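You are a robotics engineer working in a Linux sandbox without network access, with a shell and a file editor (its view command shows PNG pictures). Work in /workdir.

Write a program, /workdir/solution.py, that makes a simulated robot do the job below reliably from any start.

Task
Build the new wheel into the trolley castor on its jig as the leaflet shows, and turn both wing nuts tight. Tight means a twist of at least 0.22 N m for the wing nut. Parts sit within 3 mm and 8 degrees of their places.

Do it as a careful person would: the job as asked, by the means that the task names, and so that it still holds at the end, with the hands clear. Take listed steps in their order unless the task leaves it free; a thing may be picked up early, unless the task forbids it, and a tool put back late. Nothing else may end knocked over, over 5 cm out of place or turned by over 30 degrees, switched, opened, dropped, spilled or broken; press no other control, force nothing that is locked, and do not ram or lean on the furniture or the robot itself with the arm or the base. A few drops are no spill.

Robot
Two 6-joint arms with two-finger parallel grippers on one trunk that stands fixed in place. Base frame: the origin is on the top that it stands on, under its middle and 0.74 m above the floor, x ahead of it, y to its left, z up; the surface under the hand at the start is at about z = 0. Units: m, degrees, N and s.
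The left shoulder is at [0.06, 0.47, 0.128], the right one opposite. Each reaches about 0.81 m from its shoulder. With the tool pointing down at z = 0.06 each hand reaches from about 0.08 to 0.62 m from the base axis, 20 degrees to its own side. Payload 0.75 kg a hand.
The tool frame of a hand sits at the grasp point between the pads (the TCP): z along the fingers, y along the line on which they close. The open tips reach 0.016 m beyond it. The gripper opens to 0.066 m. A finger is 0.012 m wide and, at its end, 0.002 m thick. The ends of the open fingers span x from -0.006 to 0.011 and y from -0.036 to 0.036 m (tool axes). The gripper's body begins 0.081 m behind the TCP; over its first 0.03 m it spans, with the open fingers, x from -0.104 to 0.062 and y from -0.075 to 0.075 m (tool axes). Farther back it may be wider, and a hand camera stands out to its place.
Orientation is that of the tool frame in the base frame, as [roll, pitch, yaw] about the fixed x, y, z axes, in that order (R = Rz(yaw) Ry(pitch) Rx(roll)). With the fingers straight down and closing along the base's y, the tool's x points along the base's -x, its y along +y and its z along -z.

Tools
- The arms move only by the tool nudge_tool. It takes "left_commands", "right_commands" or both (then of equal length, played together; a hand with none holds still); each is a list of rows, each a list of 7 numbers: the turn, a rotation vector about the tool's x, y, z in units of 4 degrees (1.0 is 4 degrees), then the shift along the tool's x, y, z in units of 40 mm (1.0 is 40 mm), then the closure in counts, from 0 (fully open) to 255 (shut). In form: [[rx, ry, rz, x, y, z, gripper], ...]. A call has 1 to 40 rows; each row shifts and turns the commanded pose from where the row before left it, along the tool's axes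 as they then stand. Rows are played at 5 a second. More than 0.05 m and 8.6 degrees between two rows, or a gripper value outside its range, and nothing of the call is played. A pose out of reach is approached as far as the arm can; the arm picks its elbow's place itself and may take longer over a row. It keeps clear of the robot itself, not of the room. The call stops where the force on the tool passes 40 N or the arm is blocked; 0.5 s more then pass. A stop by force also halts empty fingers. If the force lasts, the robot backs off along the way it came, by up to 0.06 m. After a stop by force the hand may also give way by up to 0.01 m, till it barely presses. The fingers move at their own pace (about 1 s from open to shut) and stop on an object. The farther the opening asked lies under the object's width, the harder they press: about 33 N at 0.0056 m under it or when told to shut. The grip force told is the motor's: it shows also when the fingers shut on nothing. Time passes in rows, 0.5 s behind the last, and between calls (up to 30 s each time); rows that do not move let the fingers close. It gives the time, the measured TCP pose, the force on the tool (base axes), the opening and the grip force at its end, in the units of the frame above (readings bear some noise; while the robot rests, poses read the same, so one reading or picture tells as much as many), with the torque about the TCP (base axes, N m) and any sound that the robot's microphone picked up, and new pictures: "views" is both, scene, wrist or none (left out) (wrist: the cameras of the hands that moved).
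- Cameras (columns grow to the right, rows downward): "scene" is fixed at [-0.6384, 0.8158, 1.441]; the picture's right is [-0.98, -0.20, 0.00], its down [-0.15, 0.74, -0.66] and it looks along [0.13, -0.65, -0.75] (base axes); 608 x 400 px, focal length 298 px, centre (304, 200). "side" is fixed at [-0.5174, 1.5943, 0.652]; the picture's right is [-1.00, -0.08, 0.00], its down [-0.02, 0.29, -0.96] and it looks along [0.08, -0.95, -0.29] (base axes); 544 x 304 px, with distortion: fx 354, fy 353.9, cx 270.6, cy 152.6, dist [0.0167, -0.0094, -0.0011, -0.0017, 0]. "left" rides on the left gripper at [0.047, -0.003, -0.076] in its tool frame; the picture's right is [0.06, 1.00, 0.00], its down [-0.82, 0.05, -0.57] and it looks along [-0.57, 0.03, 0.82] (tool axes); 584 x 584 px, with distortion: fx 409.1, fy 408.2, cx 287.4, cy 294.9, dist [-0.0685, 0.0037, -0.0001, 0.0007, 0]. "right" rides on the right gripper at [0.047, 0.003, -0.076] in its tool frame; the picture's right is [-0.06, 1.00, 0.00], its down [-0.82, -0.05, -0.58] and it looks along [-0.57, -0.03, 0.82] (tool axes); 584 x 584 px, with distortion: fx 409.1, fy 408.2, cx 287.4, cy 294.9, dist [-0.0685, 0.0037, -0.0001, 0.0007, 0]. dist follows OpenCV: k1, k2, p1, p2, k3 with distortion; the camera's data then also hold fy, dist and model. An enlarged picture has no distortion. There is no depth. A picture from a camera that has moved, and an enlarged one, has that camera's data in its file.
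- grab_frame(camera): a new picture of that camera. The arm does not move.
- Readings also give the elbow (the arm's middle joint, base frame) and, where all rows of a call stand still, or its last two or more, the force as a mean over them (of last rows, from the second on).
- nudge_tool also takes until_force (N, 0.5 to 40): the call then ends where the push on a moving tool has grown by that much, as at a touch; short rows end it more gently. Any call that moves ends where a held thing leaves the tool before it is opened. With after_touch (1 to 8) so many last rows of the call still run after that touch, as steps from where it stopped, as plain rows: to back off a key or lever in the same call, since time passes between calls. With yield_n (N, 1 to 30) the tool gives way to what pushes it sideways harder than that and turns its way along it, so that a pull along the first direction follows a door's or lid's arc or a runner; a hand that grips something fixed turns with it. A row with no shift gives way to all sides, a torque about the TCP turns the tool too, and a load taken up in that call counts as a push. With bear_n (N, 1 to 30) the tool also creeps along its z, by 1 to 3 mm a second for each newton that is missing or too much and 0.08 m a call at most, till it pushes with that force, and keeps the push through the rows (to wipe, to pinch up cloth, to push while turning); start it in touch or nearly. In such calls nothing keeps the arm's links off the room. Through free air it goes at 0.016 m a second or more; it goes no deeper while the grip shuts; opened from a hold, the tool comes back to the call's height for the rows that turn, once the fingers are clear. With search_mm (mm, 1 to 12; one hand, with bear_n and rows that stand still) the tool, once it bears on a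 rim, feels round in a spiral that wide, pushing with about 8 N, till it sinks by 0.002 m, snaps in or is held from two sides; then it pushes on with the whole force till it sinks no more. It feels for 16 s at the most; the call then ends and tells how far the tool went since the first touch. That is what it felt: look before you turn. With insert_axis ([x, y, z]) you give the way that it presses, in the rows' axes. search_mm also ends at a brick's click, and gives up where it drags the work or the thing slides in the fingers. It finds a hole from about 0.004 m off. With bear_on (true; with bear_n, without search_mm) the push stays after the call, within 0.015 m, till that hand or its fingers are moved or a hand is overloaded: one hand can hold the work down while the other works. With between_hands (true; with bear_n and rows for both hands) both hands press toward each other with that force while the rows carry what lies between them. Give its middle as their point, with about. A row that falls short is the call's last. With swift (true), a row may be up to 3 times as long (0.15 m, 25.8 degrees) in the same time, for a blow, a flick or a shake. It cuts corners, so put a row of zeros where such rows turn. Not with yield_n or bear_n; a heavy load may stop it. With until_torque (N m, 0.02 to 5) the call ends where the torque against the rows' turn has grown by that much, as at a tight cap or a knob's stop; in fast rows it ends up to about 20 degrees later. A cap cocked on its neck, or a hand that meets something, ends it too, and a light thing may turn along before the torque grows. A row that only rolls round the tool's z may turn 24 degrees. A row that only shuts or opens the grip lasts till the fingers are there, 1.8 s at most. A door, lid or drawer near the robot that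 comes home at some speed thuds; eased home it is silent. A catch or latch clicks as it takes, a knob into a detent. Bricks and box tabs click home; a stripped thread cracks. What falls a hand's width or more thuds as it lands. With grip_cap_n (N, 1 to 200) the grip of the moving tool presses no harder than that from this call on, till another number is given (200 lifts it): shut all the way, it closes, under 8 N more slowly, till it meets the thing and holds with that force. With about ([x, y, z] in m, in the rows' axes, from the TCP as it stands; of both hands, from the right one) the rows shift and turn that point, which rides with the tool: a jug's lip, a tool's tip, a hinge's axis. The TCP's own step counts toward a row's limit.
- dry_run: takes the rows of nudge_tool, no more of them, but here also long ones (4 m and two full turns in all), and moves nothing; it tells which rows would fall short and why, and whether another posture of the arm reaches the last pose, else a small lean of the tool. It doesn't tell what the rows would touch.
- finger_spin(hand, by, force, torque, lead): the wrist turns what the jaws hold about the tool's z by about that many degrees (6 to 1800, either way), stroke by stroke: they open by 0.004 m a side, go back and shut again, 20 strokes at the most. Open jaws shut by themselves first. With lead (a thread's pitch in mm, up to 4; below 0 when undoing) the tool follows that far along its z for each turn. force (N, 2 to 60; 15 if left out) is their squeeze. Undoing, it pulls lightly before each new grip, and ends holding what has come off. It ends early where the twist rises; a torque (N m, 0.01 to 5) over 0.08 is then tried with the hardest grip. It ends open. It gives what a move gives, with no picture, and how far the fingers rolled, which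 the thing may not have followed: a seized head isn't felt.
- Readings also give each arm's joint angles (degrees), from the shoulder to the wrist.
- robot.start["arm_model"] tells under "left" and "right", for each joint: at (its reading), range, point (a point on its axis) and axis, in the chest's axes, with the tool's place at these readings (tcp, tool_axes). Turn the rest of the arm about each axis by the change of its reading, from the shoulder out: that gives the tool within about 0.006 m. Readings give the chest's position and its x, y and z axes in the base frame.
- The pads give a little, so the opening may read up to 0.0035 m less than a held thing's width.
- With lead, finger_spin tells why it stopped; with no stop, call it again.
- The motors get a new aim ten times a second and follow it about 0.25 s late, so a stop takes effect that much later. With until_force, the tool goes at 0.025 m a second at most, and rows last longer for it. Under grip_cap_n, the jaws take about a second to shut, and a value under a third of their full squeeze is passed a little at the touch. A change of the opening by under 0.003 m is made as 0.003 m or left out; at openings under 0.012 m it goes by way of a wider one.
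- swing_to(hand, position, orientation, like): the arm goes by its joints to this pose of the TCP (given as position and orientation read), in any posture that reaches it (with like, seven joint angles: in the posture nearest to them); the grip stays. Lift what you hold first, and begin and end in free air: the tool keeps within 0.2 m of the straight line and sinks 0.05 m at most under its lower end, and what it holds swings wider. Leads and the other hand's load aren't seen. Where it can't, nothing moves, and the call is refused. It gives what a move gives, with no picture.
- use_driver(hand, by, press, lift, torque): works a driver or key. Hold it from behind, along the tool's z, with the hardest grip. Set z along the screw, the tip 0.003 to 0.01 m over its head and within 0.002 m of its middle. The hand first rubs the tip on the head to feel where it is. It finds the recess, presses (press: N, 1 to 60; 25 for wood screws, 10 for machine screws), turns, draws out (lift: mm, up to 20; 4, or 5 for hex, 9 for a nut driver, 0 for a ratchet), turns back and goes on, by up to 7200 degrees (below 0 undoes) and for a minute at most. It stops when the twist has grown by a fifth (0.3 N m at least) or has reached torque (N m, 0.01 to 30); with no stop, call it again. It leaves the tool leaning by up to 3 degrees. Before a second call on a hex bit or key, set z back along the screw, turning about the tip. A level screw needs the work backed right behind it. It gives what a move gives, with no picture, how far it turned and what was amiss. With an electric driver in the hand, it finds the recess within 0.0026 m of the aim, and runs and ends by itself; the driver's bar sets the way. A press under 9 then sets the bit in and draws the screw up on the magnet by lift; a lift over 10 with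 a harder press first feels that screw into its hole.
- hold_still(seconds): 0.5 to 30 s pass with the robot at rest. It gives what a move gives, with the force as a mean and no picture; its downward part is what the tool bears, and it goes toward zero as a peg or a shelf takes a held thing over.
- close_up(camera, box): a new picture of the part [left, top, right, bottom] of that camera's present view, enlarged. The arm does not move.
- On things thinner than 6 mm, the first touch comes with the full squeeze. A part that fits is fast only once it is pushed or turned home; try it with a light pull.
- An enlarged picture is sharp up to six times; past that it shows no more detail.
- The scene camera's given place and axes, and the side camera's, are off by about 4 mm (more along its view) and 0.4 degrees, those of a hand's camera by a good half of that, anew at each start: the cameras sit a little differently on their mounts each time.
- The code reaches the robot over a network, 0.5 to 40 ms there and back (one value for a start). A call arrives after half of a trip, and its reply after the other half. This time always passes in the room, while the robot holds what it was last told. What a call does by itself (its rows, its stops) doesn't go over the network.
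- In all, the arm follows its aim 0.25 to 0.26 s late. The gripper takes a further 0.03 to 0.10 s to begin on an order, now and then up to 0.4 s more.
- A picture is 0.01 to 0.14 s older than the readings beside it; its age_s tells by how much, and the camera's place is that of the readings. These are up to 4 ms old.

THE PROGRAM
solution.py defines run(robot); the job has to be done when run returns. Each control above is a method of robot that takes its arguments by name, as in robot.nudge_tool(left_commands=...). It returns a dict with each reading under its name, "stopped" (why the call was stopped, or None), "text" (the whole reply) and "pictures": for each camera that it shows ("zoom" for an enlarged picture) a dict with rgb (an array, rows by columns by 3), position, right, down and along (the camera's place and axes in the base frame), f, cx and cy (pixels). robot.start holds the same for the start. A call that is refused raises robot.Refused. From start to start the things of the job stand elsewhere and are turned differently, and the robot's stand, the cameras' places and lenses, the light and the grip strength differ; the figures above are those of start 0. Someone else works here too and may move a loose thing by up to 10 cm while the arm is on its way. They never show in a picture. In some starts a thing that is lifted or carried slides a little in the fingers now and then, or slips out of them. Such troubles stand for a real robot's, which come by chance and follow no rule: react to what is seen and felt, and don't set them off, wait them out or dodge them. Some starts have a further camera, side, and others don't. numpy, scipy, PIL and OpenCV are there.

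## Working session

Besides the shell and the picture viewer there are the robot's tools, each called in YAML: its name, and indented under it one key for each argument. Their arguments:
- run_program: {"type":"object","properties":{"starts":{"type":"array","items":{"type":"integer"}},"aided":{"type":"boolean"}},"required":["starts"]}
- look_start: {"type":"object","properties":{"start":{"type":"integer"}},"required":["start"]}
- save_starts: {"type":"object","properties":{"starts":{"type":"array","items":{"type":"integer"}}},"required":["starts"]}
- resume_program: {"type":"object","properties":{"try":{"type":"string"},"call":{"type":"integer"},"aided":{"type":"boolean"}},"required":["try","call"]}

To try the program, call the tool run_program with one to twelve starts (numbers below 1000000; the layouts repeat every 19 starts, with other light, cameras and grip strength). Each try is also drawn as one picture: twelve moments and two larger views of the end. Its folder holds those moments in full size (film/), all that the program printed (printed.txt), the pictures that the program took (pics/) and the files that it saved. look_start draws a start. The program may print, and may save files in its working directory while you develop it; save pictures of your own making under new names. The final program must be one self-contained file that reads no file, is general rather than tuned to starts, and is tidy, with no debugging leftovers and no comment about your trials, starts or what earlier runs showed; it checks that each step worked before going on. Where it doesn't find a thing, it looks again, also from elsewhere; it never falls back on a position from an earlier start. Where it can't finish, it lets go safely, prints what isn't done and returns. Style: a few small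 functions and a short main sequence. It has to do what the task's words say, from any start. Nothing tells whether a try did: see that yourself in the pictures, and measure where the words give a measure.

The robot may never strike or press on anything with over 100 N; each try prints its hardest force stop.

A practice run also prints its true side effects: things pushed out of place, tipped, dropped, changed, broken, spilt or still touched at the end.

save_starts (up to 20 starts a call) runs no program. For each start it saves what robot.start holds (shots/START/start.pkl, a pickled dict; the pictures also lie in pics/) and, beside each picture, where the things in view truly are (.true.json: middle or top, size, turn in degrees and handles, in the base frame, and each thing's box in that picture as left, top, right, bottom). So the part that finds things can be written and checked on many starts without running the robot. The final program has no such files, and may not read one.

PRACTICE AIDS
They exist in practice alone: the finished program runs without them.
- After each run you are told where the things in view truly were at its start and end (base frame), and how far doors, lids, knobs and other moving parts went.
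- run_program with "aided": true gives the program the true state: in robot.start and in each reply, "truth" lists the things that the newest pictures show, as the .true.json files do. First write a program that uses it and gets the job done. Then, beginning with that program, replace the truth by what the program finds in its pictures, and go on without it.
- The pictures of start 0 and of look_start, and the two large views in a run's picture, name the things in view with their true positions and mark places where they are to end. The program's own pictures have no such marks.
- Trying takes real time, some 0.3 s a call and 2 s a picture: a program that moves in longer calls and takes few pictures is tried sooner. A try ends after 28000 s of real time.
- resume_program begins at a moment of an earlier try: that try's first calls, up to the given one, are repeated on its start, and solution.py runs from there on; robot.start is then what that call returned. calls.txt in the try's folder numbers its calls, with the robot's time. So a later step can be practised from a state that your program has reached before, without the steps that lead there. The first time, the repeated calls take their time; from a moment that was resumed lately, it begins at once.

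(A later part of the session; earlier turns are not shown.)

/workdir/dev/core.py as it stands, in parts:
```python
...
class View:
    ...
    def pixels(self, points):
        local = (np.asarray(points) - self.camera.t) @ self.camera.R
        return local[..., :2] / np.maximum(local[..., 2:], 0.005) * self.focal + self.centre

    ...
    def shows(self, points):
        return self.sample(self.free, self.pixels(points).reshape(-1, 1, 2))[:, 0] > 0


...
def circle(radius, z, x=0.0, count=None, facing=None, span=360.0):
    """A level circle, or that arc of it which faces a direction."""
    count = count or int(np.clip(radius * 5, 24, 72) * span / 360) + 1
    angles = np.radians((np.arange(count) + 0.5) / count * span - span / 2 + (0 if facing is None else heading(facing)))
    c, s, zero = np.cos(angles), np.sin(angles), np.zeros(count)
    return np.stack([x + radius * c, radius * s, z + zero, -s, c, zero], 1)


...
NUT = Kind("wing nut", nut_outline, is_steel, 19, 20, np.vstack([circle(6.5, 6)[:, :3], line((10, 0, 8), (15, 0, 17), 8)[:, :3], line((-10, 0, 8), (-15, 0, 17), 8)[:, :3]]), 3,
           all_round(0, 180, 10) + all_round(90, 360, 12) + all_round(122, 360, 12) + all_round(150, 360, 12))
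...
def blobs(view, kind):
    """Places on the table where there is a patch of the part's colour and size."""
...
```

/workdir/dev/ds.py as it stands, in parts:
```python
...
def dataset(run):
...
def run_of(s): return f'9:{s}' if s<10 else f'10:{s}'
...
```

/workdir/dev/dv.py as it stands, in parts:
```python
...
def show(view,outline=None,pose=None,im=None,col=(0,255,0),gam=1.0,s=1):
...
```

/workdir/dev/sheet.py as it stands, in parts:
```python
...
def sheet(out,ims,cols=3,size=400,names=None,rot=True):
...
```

```bash
cd /workdir; cat src/40_arm.py src/50_calib.py
```

```text
# ---------------------------------------------------------------- the arms

OPENING = 66.0 * MM
PAD = np.array([2.0, 0.0, 12.0]) * MM     # the middle of the pads' ends, in the tool frame
FINGER_END = 15.7 * MM


class Trouble(Exception):
    """A step did not work."""


def finger_outline(opening):
    """The edges of both fingers, each with the finger on the same hand of its tangent."""
    edges = [((8.4, 0, 15.7), (-2.0, 0, 15.7), 8), ((-2.0, 0, 15.7), (-18.6, 4.6, -30), 24),
             ((13.0, 13.1, -10), (7.9, 2.1, 15.7), 20)]
    rows = []
    for side in (-1, 1):
        for a, b, count in edges:
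            ends = [(np.array(end) + [0, opening / MM / 2, 0]) * [1, side, 1] for end in (a, b)]
            rows.append(line(*ends[::side], count + 2)[1:-1])
    return lambda eye: np.vstack(rows)


def picture_camera(picture):
    axes = np.stack([picture["right"], picture["down"], picture["along"]], 1)
    return Pose(squared_up(axes), picture["position"])


class Arm:
    """One arm. Its poses are true ones: the joints' offsets and friction are allowed for here."""

    JOINTS = [0, 1, 3, 4, 5, 6]

    def __init__(self, robot, name):
        self.robot, self.name = robot, name
        start = robot.start
        model, chest = start["arm_model"][name], np.array(start["chest position"])
        self.home_angles = np.radians(model["at"])[self.JOINTS]
        self.limits = np.radians(model["range"])[self.JOINTS]
        self.points = np.array(model["point"])[self.JOINTS] + chest
        self.axes = unit(np.array(model["axis"])[self.JOINTS])
        self.home = Pose(squared_up(np.transpose(model["tool_axes"])), model["tcp"] + chest)
        self.shoulder = self.points[1]
        self.side = np.sign(self.shoulder[1])
        self.offsets = np.zeros(6)      # true joint angles less read ones
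        self.lag = np.zeros(6)          # commanded joint angles less read ones
        self.closure = 0.0
        self.neutral = np.zeros(2)
        self.read(start)
        self.mount = self.tool.inverse() @ picture_camera(start["pictures"][name])

    # kinematics

    def chain(self, angles):
        """The tool's pose and its Jacobian."""
        R, t, points, axes = np.eye(3), np.zeros(3), [], []
        for point, axis, angle in zip(self.points, self.axes, angles - self.home_angles):
            points.append(R @ point + t)
            axes.append(R @ axis)
            R = R @ turn(axis * angle)
            t = points[-1] - R @ point
        pose = Pose(R, t) @ self.home
        return pose, np.vstack([np.cross(axes, pose.t - points).T, np.transpose(axes)])

    def solve(self, pose, angles):
        """The joint angles near the given ones for a pose, and by how much they miss it."""
        for _ in range(30):
            reached, jacobian = self.chain(angles)
            miss = reached.step_to(pose)
            if norm(miss) < 1e-5:
                break
            step = np.linalg.solve(jacobian.T @ jacobian + 1e-5 * np.eye(6), jacobian.T @ miss)
            angles = angles + step * min(1, 0.4 / np.abs(step).max())
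        return angles, norm(miss)

    def posture(self, pose):
        """The read joint angles for a true pose, or None where it is not well within reach."""
        outward = pose.t - 0.2 * pose.axis - self.shoulder
        if norm(outward) > 0.598:
            return None
        angles = np.radians([-self.side * heading(outward), 10, 80, 0, 85, 0])
        across = self.chain(angles)[0].R.T @ pose.R[:, 0]
        angles[5] = np.radians(heading(across)) * np.sign(self.axes[5] @ self.home.axis)
        angles, miss = self.solve(pose, angles)
        angles = np.radians(wrap(np.degrees(angles - self.offsets)))
        margin = np.radians([5, 4, 10, 70, 4, 4])
        inside = np.all(angles > self.limits[:, 0] + margin) and np.all(angles < self.limits[:, 1] - margin)
        return angles if miss < 1e-3 and inside and angles[4] > 0.25 else None

    def read(self, reply):
        self.reply = reply
        rotation = Rotation.from_euler("xyz", reply[f"{self.name}_orientation"], degrees=True).as_matrix()
        angles = np.radians(reply[f"{self.name}_joint angles"])[self.JOINTS]
        self.angles = self.solve(Pose(rotation, reply[f"{self.name}_position"]), angles)[0]
        self.opening = reply[f"{self.name}_grip_width"]
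        self.force = np.array(reply[f"{self.name}_contact_force"])

    @property
    def tool(self):
        return self.chain(self.angles + self.offsets)[0]

    # motion

    def play(self, angles):
        """How far each joint's command has to lead for the joint to move at all."""
        reach = norm((self.chain(angles)[0].t - self.shoulder)[:2])
        return np.radians([0.08, 1.35 * reach, 0.28, 0.08, 0.08, 0.03])

    def follow(self, path, **options):
        """Lead the joints through these read angles, a row for each."""
        before, lag = self.angles, self.lag
        command, rows = self.chain(before + lag)[0], []
        for angles in path:
            play = self.play(angles)
            lag = np.clip(lag + 20 * (angles - before), -play, play)
            target = self.chain(angles + lag)[0]
            step = command.inverse() @ target
            rows.append([*(np.degrees(turn_of(step.R)) / 4), *(step.t / 0.04), self.closure])
            before, command = angles, target
        origin = self.angles
        self.send(rows, **options)
        moved = self.angles - origin
        lag = np.clip(before + lag - self.angles, -play, play)
        self.lag = np.where((np.abs(moved) > play + 0.003) & (len(path) < 3), np.sign(moved) * play, lag)

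    def send(self, rows, **options):
        rows = [[float(value) for value in row] for row in rows]
        self.read(self.robot.nudge_tool(**{f"{self.name}_commands": rows}, views="none", **options))

    def glide(self, pose, pace=30 * MM, **options):
        """Go straight to a pose, by `pace` a row at the most. Tells whether nothing stopped the arm."""
        goal, start = self.posture(pose), self.tool
        if goal is None:
            raise Trouble(f"the {self.name} arm cannot reach {pose.t.round(3)}")
        origin, swing = self.angles, np.degrees(np.abs(goal - self.angles))
        count = max(norm(pose.t - start.t) / pace, (swing[0] + swing[5]) / 6.0, swing[1:5].sum() / 12.0, swing[3:5].sum() / 6)
        if count > 3:
            shares = np.linspace(0, 1, int(np.ceil(count * 1.3)) + 2)[1:]
            shares = shares - 0.3 * np.sin(2 * np.pi * shares) / (2 * np.pi)
        else:
            shares = np.linspace(0, 1, int(np.ceil(count + 1e-6)) + 1)[1:]
        path = []
        for share in shares:
            between = origin + share * (goal - origin) + self.offsets
            target = Pose(self.chain(between)[0].R, start.t + share * (pose.t - start.t))
            path.append(self.solve(target, between)[0] - self.offsets)
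        for first in range(0, len(path), 40):
            self.follow(path[first:first + 40], **options)
            if self.reply["stopped"]:
                return False
        return True

    def settle(self, pose, point=PAD, across=0.3 * MM, along=0.8 * MM, rounds=8):
        """Bring a point of the tool to its place in a pose, with the light joints where they suffice."""
        allowed = np.array([across, across, along] + [np.radians(0.9)] * 3)
        for _ in range(rounds):
            tool, jacobian = self.chain(self.angles + self.offsets)
            miss = np.r_[pose(point) - tool(point), tool.step_to(pose)[3:]]
            if np.all(np.abs(miss) < allowed):
                return True
            jacobian[:3] += np.cross(jacobian[3:].T, tool.R @ point).T
            weights = np.array([4, 4, 1, 1, 1, 1]) / allowed
            for joints in ([0, 3, 4, 5], [0, 2, 3, 4, 5], range(6)):
                step = np.zeros(6)
                step[joints] = np.linalg.lstsq(weights[:, None] * jacobian[:, joints], weights * miss, rcond=None)[0]
                if np.all(np.abs(miss - jacobian @ step) < 0.7 * allowed):
                    break
            self.follow([self.angles + step * min(1, 0.05 / np.abs(step).max())])
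        return False

    def grip(self, opening, **options):
        self.closure = float(np.clip(255 * (1 - opening / OPENING), 0, 255))
        self.send([[0] * 6 + [self.closure]], **options)

    # sight

    def view_of(self, picture):
        view = View(picture, self.tool @ self.mount, self.neutral)
        view.hide_fingers(self.tool, self.opening)
        return view

    def look(self):
        return self.view_of(self.robot.grab_frame(camera=self.name)["pictures"][self.name])

    def look_closely(self, point, width):
        """An enlarged picture of what lies within `width` round a point."""
        lens = self.robot.start["pictures"][self.name]
        local = (self.tool @ self.mount).inverse()(point)
        flat, size = local[:2] / local[2], min(lens["rgb"].shape[:2])
        middle = flat * (1 + lens["dist"][0] * (flat @ flat)) * lens["f"] + [lens["cx"], lens["cy"]]
        half = int(np.clip(width * lens["f"] / local[2], size / 6, size - 2) / 2)
        column, row = (int(value) for value in np.clip(middle, half, size - 1 - half))
        box = [column - half, row - half, column + half, row + half]
        return self.view_of(self.robot.close_up(camera=self.name, box=box)["pictures"]["zoom"])

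    def find_mount(self):
        """Correct the camera's place on the hand by where it sees the fingers, and its colours by the table."""
        picture = self.robot.grab_frame(camera=self.name)["pictures"][self.name]
        view = self.view_of(picture)
        spots = plan_grid(self.tool.t * [1, 1, 0] + 0.1 * X, 0.2, 0.01).reshape(-1, 3)
        pixels = view.pixels(spots[view.shows(spots)])[:, None]
        self.neutral += [np.median(view.sample(colour, pixels)) for colour in (view.warmth, view.green)]
        view = View(picture, self.mount)
        darkness = -np.log(view.rgb.max(2) + 25) / 2
        fingers = fit([view], finger_outline(self.opening), Pose(), (6, 4, 2, 1, 0.5, 0.4), (3, 3, 3, .01, .01, .01), [darkness])
        if fingers.support > 0.6:
            self.mount = fingers.inverse() @ self.mount
        return fingers.support > 0.6


# ---------------------------------------------------------------- getting one's bearings

SAFE = 0.135        # the height of the tool on its ways


def hand_axes(yaw, pitch=0.0, roll=0.0):
    """Fingers down, with the camera looking toward `yaw`; a positive pitch makes it look steeper."""
    return about(UP, yaw) @ about(Y, pitch) @ about(X, roll) @ DOWN


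def viewpoint(arm, point, distance, axes, slant=23.0):
    """The tool's pose from which its camera sees a point at a distance, `slant` off the fingers' line."""
    return Pose(axes, point - axes @ (arm.mount.t + distance * about(Y, -slant)[:, 2]))


def outward(arm, point):
    return heading(point - arm.shoulder)


def travel(arm, pose):
    """Go to a pose over the top of everything."""
    here = arm.tool
    stops = [pose]
    if norm((pose.t - here.t)[:2]) > 12 * MM or norm(here.step_to(pose)[3:]) > 0.2:
        stops = [lifted(arm, here), lifted(arm, pose), pose]
    for stop in stops:
        if (stop is pose or norm(stop.t - arm.tool.t) > 4 * MM and norm(stop.t - pose.t) > MM) and not arm.glide(stop):
            raise Trouble(f"the {arm.name} arm was stopped: {arm.reply['stopped']}")


def lifted(arm, pose):
    """The pose at the safe height, drawn in toward the shoulder as far as that takes."""
    inward = unit((arm.shoulder - pose.t) * [1, 1, 0])
    for step in range(0, 60, 4):
        above = pose.moved(UP * max(SAFE - pose.t[2], 0) + inward * step * MM)
        if arm.posture(above) is not None:
            break
    return above


def park(arm):
    place = np.array([0.22, arm.side * 0.40, 0.19])
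    travel(arm, Pose(hand_axes(0, 10), place))


def sight_jig(arm, guess=None):
    """The jig's pose as this arm's camera sees it now, or None."""
    view = arm.look()
    guesses = [guess] if guess else []
    rough = jig_guess(view)
    if rough:
        guesses += [rough, flat_pose(rough.t, rough.yaw + 180)]
    best = None
    for pose in guesses:
        pose = fit_jig([view], pose)
        if pose.seen > 90 and pose.support > (best.support if best else 0.72):
            best = pose
        if best and best.support > 0.85:
            break
    return best


def adjust(arms, sightings, jig):
    """Fit the joints' offsets, the cameras' mounts and the jig's place to all sightings of the jig."""
    doubt = np.r_[np.radians([1.5, 1, 1, 4, 2, 3]), [0.25 * MM] * 3, np.radians([0.2] * 3)]

    def unpack(values):
        bodies = {}
        for arm, own in zip(arms, values[3:].reshape(-1, 12) * doubt):
            bodies[arm] = own[:6], Pose(t=PAD + own[6:9]) @ Pose(turn(own[9:])) @ Pose(t=-PAD) @ arm.first_mount
        return flat_pose(jig.t * [1, 1, 0] + [values[0] * MM, values[1] * MM, 0], jig.yaw + values[2]), bodies

    def misses(values):
        place, bodies = unpack(values)
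        rows = [values[3:]]
        for arm, angles, seen, weight in sightings:
            offsets, mount = bodies[arm]
            rows.append(weight @ place.step_to(arm.chain(angles + offsets)[0] @ mount @ seen))
        return np.concatenate(rows)

    values = least_squares(misses, np.zeros(3 + 12 * len(arms))).x
    jig, bodies = unpack(least_squares(misses, values, loss="soft_l1", f_scale=2).x)
    for arm in arms:
        arm.offsets, arm.mount = bodies[arm]
    return jig


def get_bearings(arms):
    """Find the jig, and learn from several views of it where each arm truly is."""
    noise = np.diag(np.r_[[0.25 * MM] * 3, np.radians([0.08] * 3)] ** 2)
    sightings, jig = [], None

    def note(arm, guess):
        pose = sight_jig(arm, guess)
        if pose is None:
            return guess
        spread = np.linalg.inv(pose.information + np.eye(6)) + noise
        weight = np.linalg.cholesky(np.linalg.inv(spread)).T
        sightings.append((arm, arm.angles, (arm.tool @ arm.mount).inverse() @ pose, weight))
        return adjust(arms, sightings, guess or pose)

    for arm in arms:
        park(arm)
        if not arm.find_mount():
            travel(arm, arm.tool.moved([0.08, 0, 0]))
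            arm.find_mount()
        arm.first_mount = arm.mount
    for arm in arms:
        for y in (0.03, 0.14, -0.06):
            if jig is None:
                spot = np.array([0.24, arm.side * y, 0.02])
                pose = viewpoint(arm, spot, 0.30, hand_axes(outward(arm, spot)), 27)
                if arm.posture(pose) is not None:
                    travel(arm, pose)
                    jig = note(arm, None)
        for yaw, pitch, roll in ((0, 0, 0), (-60, 5, 0), (0, 0, 15), (60, 5, 0), (130, 5, 0), (0, 0, -15), (0, -10, 0)):
            if jig is not None:
                spot = jig([0, 0, 0.02])
                axes = hand_axes(outward(arm, spot) - arm.side * yaw, pitch, roll)
                pose = viewpoint(arm, spot, 0.235, axes)
                inward = unit((arm.shoulder - spot) * [1, 1, 0])
                options = [pose.moved(inward * step) for step in (0, 0.03, 0.06)]
                for pose in [pose for pose in options if arm.posture(pose) is not None][:1]:
                    travel(arm, pose)
                    jig = note(arm, jig)
        park(arm)
    if jig is None:
        raise Trouble("the jig was not found")
    return jig
```

```bash
cd /workdir; cat dev/hook.py dev/dv.py dev/ds.py dev/mk.sh dev/build.sh; cat exp/e2.py; cat dev/u15.py
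```

```text
# ---- development harness (not part of the final program)
import pickle as _pickle, traceback as _tb, time as _time
_LOG = {'f': None, 'n': 0, 'calls': 0}
def _dump(x):
    if _LOG['f'] is not None:
        _pickle.dump(x, _LOG['f']); _LOG['f'].flush()
def mark(tag, **data):
    _dump(('mark', tag, data))
def _strip(reply):
    r = dict(reply)
    if r.get('pictures'):
        ps = {}
        for k, p in r['pictures'].items():
            p = dict(p); p['png'] = cv2.imencode('.png', p.pop('rgb'), [cv2.IMWRITE_PNG_COMPRESSION, 1])[1]; ps[k] = p
        r['pictures'] = ps
    return r
class Logged:
    def __init__(self, robot):
        self._r = robot; self.start = robot.start; self.Refused = robot.Refused; self.last = robot.start
        self.truth = robot.start.get('truth')
        if type(robot).__name__ != 'Replay':
            _LOG['f'] = open('log.pkl', 'wb')
        _dump(('start', None, _strip(robot.start)))
    def __getattr__(self, name):
        def call(**kw):
            try:
                reply = getattr(self._r, name)(**kw)
            except self.Refused as e:
                _dump(('refused', (name, kw), str(e))); raise
            _LOG['calls'] += 1
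            _dump(('call', (name, kw), _strip(reply))); self.last = reply
            if reply.get('truth'): self.truth = reply['truth']
            return reply
        return call
import sys,pickle; sys.path.insert(0,'/workdir/dev')
from core import *
from sheet import sheet
np.set_printoptions(suppress=True,linewidth=200)
def cam_of(p): return Pose(squared_up(np.stack([p['right'],p['down'],p['along']],1)),p['position'])
def tool_of(r,h): return Pose(Rotation.from_euler('xyz',r[h+'_orientation'],degrees=True).as_matrix(),r[h+'_position'])
def show(view,outline=None,pose=None,im=None,col=(0,255,0),gam=1.0,s=1):
    if im is None:
        im=(255*(np.clip(view.rgb[...,::-1],0,255)/255)**gam).astype(np.uint8).copy()
        im[(cv2.morphologyEx(view.free,cv2.MORPH_GRADIENT,np.ones((2,2)))>0)]=(255,0,255)
        if s!=1: im=cv2.resize(im,None,fx=s,fy=s,interpolation=cv2.INTER_CUBIC)
    if outline is not None and pose is not None:
        e=outline(pose.inverse()(view.camera.t)/MM)*MM
        for q in view.pixels(pose(e[:,:3])):
            if np.all(np.abs(q)<3000): cv2.circle(im,tuple(int(round(((x+0.5)*s-0.5)*16)) for x in q),14,col,-1,cv2.LINE_AA,4)
    return im

import glob,os
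def rundir(run):
    run=str(run)
    if os.path.isdir(run): return run
    if ':' in run:
        a,b=run.split(':'); return glob.glob(f'/workdir/runs/{int(a):03d}_start{b}')[0]
    return glob.glob(f'/workdir/runs/{run}')[0]
def events(run):
    f=open(rundir(run)+'/log.pkl','rb'); out=[]
    while True:
        try: out.append(pickle.load(f))
        except EOFError: break
    return out
def pic(p):
    p=dict(p); p['rgb']=cv2.imdecode(p['png'],cv2.IMREAD_COLOR); return p
def full(r):
    r=dict(r)
    if r.get('pictures'): r['pictures']={k:pic(p) for k,p in r['pictures'].items()}
    return r
def bgr(p): return np.ascontiguousarray(p['rgb'][...,::-1])

class Replay:
    """Plays the logged replies back in their order."""
    class Refused(Exception): pass
    def __init__(s,run,upto=None):
        s.ev=events(run); s.start=full(s.ev[0][2]); s.calls=[e for e in s.ev if e[0] in('call','refused')]; s.i=0
    def __getattr__(s,name):
        def call(**kw):
            if s.i>=len(s.calls): raise EOFError('log ended')
            e=s.calls[s.i]; s.i+=1
            if e[1][0]!=name: raise EOFError(f'call {s.i}: log has {e[1][0]}, program asks {name}')
            if e[0]=='refused': raise s.Refused(e[2])
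            return full(e[2])
        return call
def marks(ev,tag): return [e[2] for e in ev if e[0]=='mark' and e[1]==tag]
def all_truth(ev):
    seen={}
    for e in ev:
        if e[0] in('start','call'):
            for t in e[2].get('truth') or []: seen[(t['name'],tuple(t['centre']))]=t
    return list(seen.values())
def locate(v,c,rings,z,half=25,step=0.25):
    g=plan_grid(np.array(c)+z*MM*UP,half*MM+max(rings)*MM,step*MM); im=v.sample(v.tone,v.pixels(g))
    gx=cv2.Sobel(im,cv2.CV_32F,0,1,ksize=5)/64; gy=cv2.Sobel(im,cv2.CV_32F,1,0,ksize=5)/64
    a=(gx*gx-gy*gy).sum(2); b=(2*gx*gy).sum(2); n=(gx*gx+gy*gy).sum(2)+0.02**2
    k=plan_grid(np.zeros(3),max(rings)+2,step); r=np.hypot(k[...,0],k[...,1]); th=np.arctan2(k[...,1],k[...,0])
    w=sum(np.exp(-(r-q)**2/0.3)/q for q in rings)
    s=cv2.filter2D(a/n,-1,(w*np.cos(2*th)).astype('f'),borderType=0)+cv2.filter2D(b/n,-1,(w*np.sin(2*th)).astype('f'),borderType=0)
    return flat_pose(g[np.unravel_index(s.argmax(),s.shape)]-z*MM*UP)
from dv import *
def dataset(run):
    ev=events(run); cal=marks(ev,'calib')[0]
    class R: start=full(ev[0][2])
    arms={h:Arm(R,h) for h in ('left','right')}
    for i,a in enumerate(arms.values()): a.offsets=cal['offsets'][i]; a.mount=Pose(*cal['mounts'][i])
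    for a in arms.values():
        i=[k for k,e in enumerate(ev) if e[0]=='call' and e[1][0]=='grab_frame' and e[1][1]['camera']==a.name][0]
        a.read(ev[i-1][2]); m,o=a.mount,a.offsets; a.offsets=0*o
        class RR:
            def grab_frame(camera): return full(ev[i][2])
        a.robot=RR; a.find_mount(); a.mount,a.offsets=m,o
    out=[]; last=None; p=None
    for e in ev:
        if e[0]=='call':
            if e[1][0]=='nudge_tool': last=e[2]
            if e[2].get('pictures'): p=list(e[2]['pictures'].values())[0]
        elif e[0]=='mark' and e[1] in('survey','close'):
            a=arms[e[2]['hand']]; a.read(last); out.append((e[1],a.view_of(pic(p)),e[2]))
    return out,all_truth(ev),Pose(*cal['jig']),arms
def run_of(s): return f'9:{s}' if s<10 else f'10:{s}'
KIND={'thread guard':GUARD,'ball bearing':BEARING,'brass spacer':SPACER,'new trolley wheel':WHEEL,'fork side plate':PLATE,'flat washer':WASHER,'wing nut':NUT}
#!/bin/bash
# mk.sh experiment.py : solution.py = sources + harness + experiment
cd /workdir; cat src/[0-8]*.py > dev/core.py; cat dev/core.py dev/hook.py $1 > solution.py; python3 -m py_compile solution.py
#!/bin/bash
cd /workdir; cat src/[0-8]*.py > dev/core.py

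SURVEY = [(0.27, 0.26), (0.33, 0.39), (0.34, 0.15), (0.15, 0.15), (0.14, 0.31)]
def run(robot):
    robot = Logged(robot)
    arms = [Arm(robot, 'left'), Arm(robot, 'right')]
    jig = get_bearings(arms)
    mark('calib', jig=(jig.R, jig.t), offsets=[a.offsets for a in arms], mounts=[(a.mount.R, a.mount.t) for a in arms])
    print('jig', (jig.t*1e3).round(1), round(jig.yaw,1), [np.degrees(a.offsets).round(1) for a in arms])
    rng = np.random.default_rng(int(abs(jig.yaw)*100))
    for arm in arms:
        seen = {}
        for x, y in SURVEY:
            spot = np.array([x, y * arm.side, 0.01])
            pose = viewpoint(arm, spot, 0.29, hand_axes(outward(arm, spot), 12), 20)
            if arm.posture(pose) is None:
                print('unreach', spot); continue
            travel(arm, pose)
            v = arm.look()
            mark('survey', hand=arm.name)
            for t in robot.truth:
                if t['centre'][1] * arm.side > 0: seen[(t['name'], tuple(np.round(t['centre'], 2)))] = t
        done = []
        for (name, _), t in sorted(seen.items()):
            size = {'thread guard': .085, 'ball bearing': .05, 'brass spacer': .05, 'new trolley wheel': .13, 'fork side plate': .13, 'flat washer': .05, 'wing nut': .065}.get(name)
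            if size is None or (name in done and name != 'wing nut'): continue
            done.append(name)
            top = np.r_[t['centre'][:2], t['foot_top_z'][1]]
            yaw = np.clip(outward(arm, top) + rng.uniform(-60, 60), -150, 150)
            if top[0] > 0.34: yaw = -arm.side * 90
            pose = Pose(hand_axes(yaw), top + UP * (0.085 if size > 0.1 else 0.06))
            if arm.posture(pose) is None:
                print('unreach', name, top); continue
            travel(arm, pose)
            arm.look_closely(top, size)
            mark('close', hand=arm.name, thing=t)
        park(arm)
from ds import *
import time
stat={n:[[],[],[]] for n in KIND}; t0=time.time(); nv=0
for s in range(19):
    D,T,J,A=dataset(run_of(s))
    best={}
    for k,v,d in D:
        if k!='survey' or (s==14 and d['hand']=='left'): continue
        nv+=1
        for n,K in KIND.items():
            if (d['hand']=='left')!=(K in(GUARD,BEARING,SPACER)): continue
            for b in blobs(v,K):
                if np.all(np.abs(J.inverse()(b)[:2])<[0.125,0.065]): continue
                p=recognise(v,K,b,0.3*K.radius+0.005)
                if p is None: continue
                c=v.on_plane(v.pixels(p(K.middle)),0.015)
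                m=[i for i,t in enumerate(T) if t['name']==n and norm(v.on_plane(v.pixels(np.array(t['centre'])),0.015)-c)<0.014]
                if m: best[m[0]]=max(best.get(m[0],0),p.support); stat[n][2].append(p.support)
                elif p.support>0.5:
                    o=min(T,key=lambda t:norm(np.array(t['centre'])-c)); stat[n][1].append((s,round(p.support,2),round(p(K.middle)[2]*1e3),o['name'].split()[-1]))
    for i,t in enumerate(T):
        if t['name'] in KIND and not(s==14 and t['centre'][1]>0): stat[t['name']][0].append((round(best.get(i,0),2),s))
print((time.time()-t0)/nv)
for n,(a,b,c) in stat.items(): print(n,'worst',sorted(a)[:5],'pct',np.percentile(c,[5,25,50]).round(2),'\n   false',len(b),sorted(b,key=lambda x:-x[1])[:8])
```

```bash
cd /workdir; ls start0/pics runs/009_start0 runs/009_start0/film; cat dev/sheet.py; ls shots | head -30; cat runs/009_start0/printed.txt | head
```

```text
runs/009_start0:
calls.txt
film
film.png
log.pkl
pics
printed.txt
solution.py

runs/009_start0/film:
00_0s.png
01_13s.png
02_26s.png
03_46s.png
04_62s.png
05_80s.png
06_95s.png
07_107s.png
08_122s.png
09_138s.png
10_155s.png
11_168s.png

start0/pics:
000_left.json
000_left.png
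000_right.json
000_right.png
000_scene.json
000_scene.png
000_side.json
000_side.png
#!/usr/bin/env python3
"""sheet.py out cols size files... : contact sheet, pictures turned by 180 degrees"""
import sys,cv2,numpy as np,os
def sheet(out,ims,cols=3,size=400,names=None,rot=True):
    t=[]
    for i,im in enumerate(ims):
        if rot: im=cv2.rotate(im,cv2.ROTATE_180)
        h,w=im.shape[:2]; s=size/max(h,w)
        im=cv2.resize(im,(int(w*s),int(h*s)),interpolation=cv2.INTER_AREA if s<1 else cv2.INTER_CUBIC)
        c=np.zeros((size,size,3),np.uint8); c[:im.shape[0],:im.shape[1]]=im
        if names: cv2.putText(c,str(names[i]),(3,14),cv2.FONT_HERSHEY_SIMPLEX,0.45,(0,255,255),1,cv2.LINE_AA)
        t.append(c)
    while len(t)%cols: t.append(np.zeros((size,size,3),np.uint8))
    cv2.imwrite(out,np.vstack([np.hstack(t[i:i+cols]) for i in range(0,len(t),cols)]))
if __name__=='__main__':
    fs=sys.argv[4:]
    sheet(sys.argv[1],[cv2.imread(f) for f in fs],int(sys.argv[2]),int(sys.argv[3]),[os.path.basename(f)[:-4] for f in fs])
0
1
10
11
12
13
14
15
16
17
18
2
3
4
5
6
7
8
9
jig [274.5  57.1   0. ] 137.7 [array([-1.3, -0.1,  0.4,  1.3,  0.7,  0.1]), array([ 2.2,  0.1, -0.1, -3.7, -2.8, -1.6])]
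```

View /workdir/start0/pics/000_scene.png

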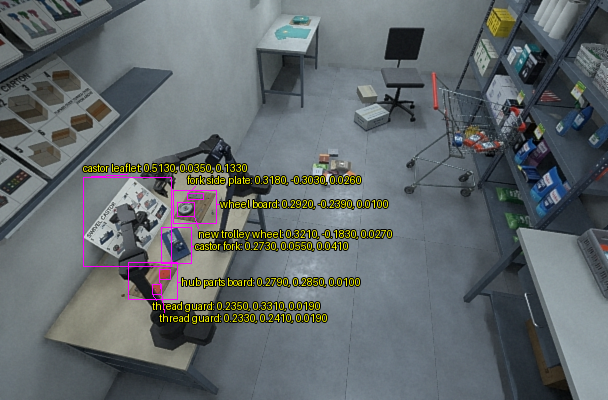

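```bash
cd /workdir/dev; ./build.sh; cat > u16.py <<'EOF'
from ds import *
ims=[];names=[]
for s in (3,11,15,16,1):
    D,T,J,A=dataset(run_of(s))
    nuts=[t for t in T if t['name']=='wing nut']
    print(s,[ (np.round(t['centre'],3)) for t in nuts])
    for k,v,d in D:
        if k!='survey' or d['hand']!='right': continue
        vis=[t for t in nuts if v.shows(np.array([t['centre']]))[0]]
        if not vis: continue
        im=show(v)
        for b in blobs(v,NUT): cv2.circle(im,tuple(int(x) for x in v.pixels(b)),14,(0,255,0),1)
        for t in vis: cv2.circle(im,tuple(int(x) for x in v.pixels(np.array(t['centre']))),28,(0,0,255),1)
        ims.append(im);names.append(s)
print(len(ims))
sheet('../pics/a.png',ims[:12],4,480,names[:12])
EOF
python3 u16.py
```

```text
3 [array([ 0.132, -0.334,  0.01 ]), array([ 0.168, -0.295,  0.011])]
11 [array([ 0.044, -0.242,  0.01 ]), array([ 0.103, -0.13 ,  0.01 ])]
15 [array([ 0.111, -0.307,  0.01 ]), array([ 0.189, -0.154,  0.018])]
16 [array([ 0.172, -0.224,  0.01 ]), array([ 0.152, -0.351,  0.01 ])]
1 [array([ 0.139, -0.308,  0.01 ]), array([ 0.199, -0.279,  0.018])]
11
```

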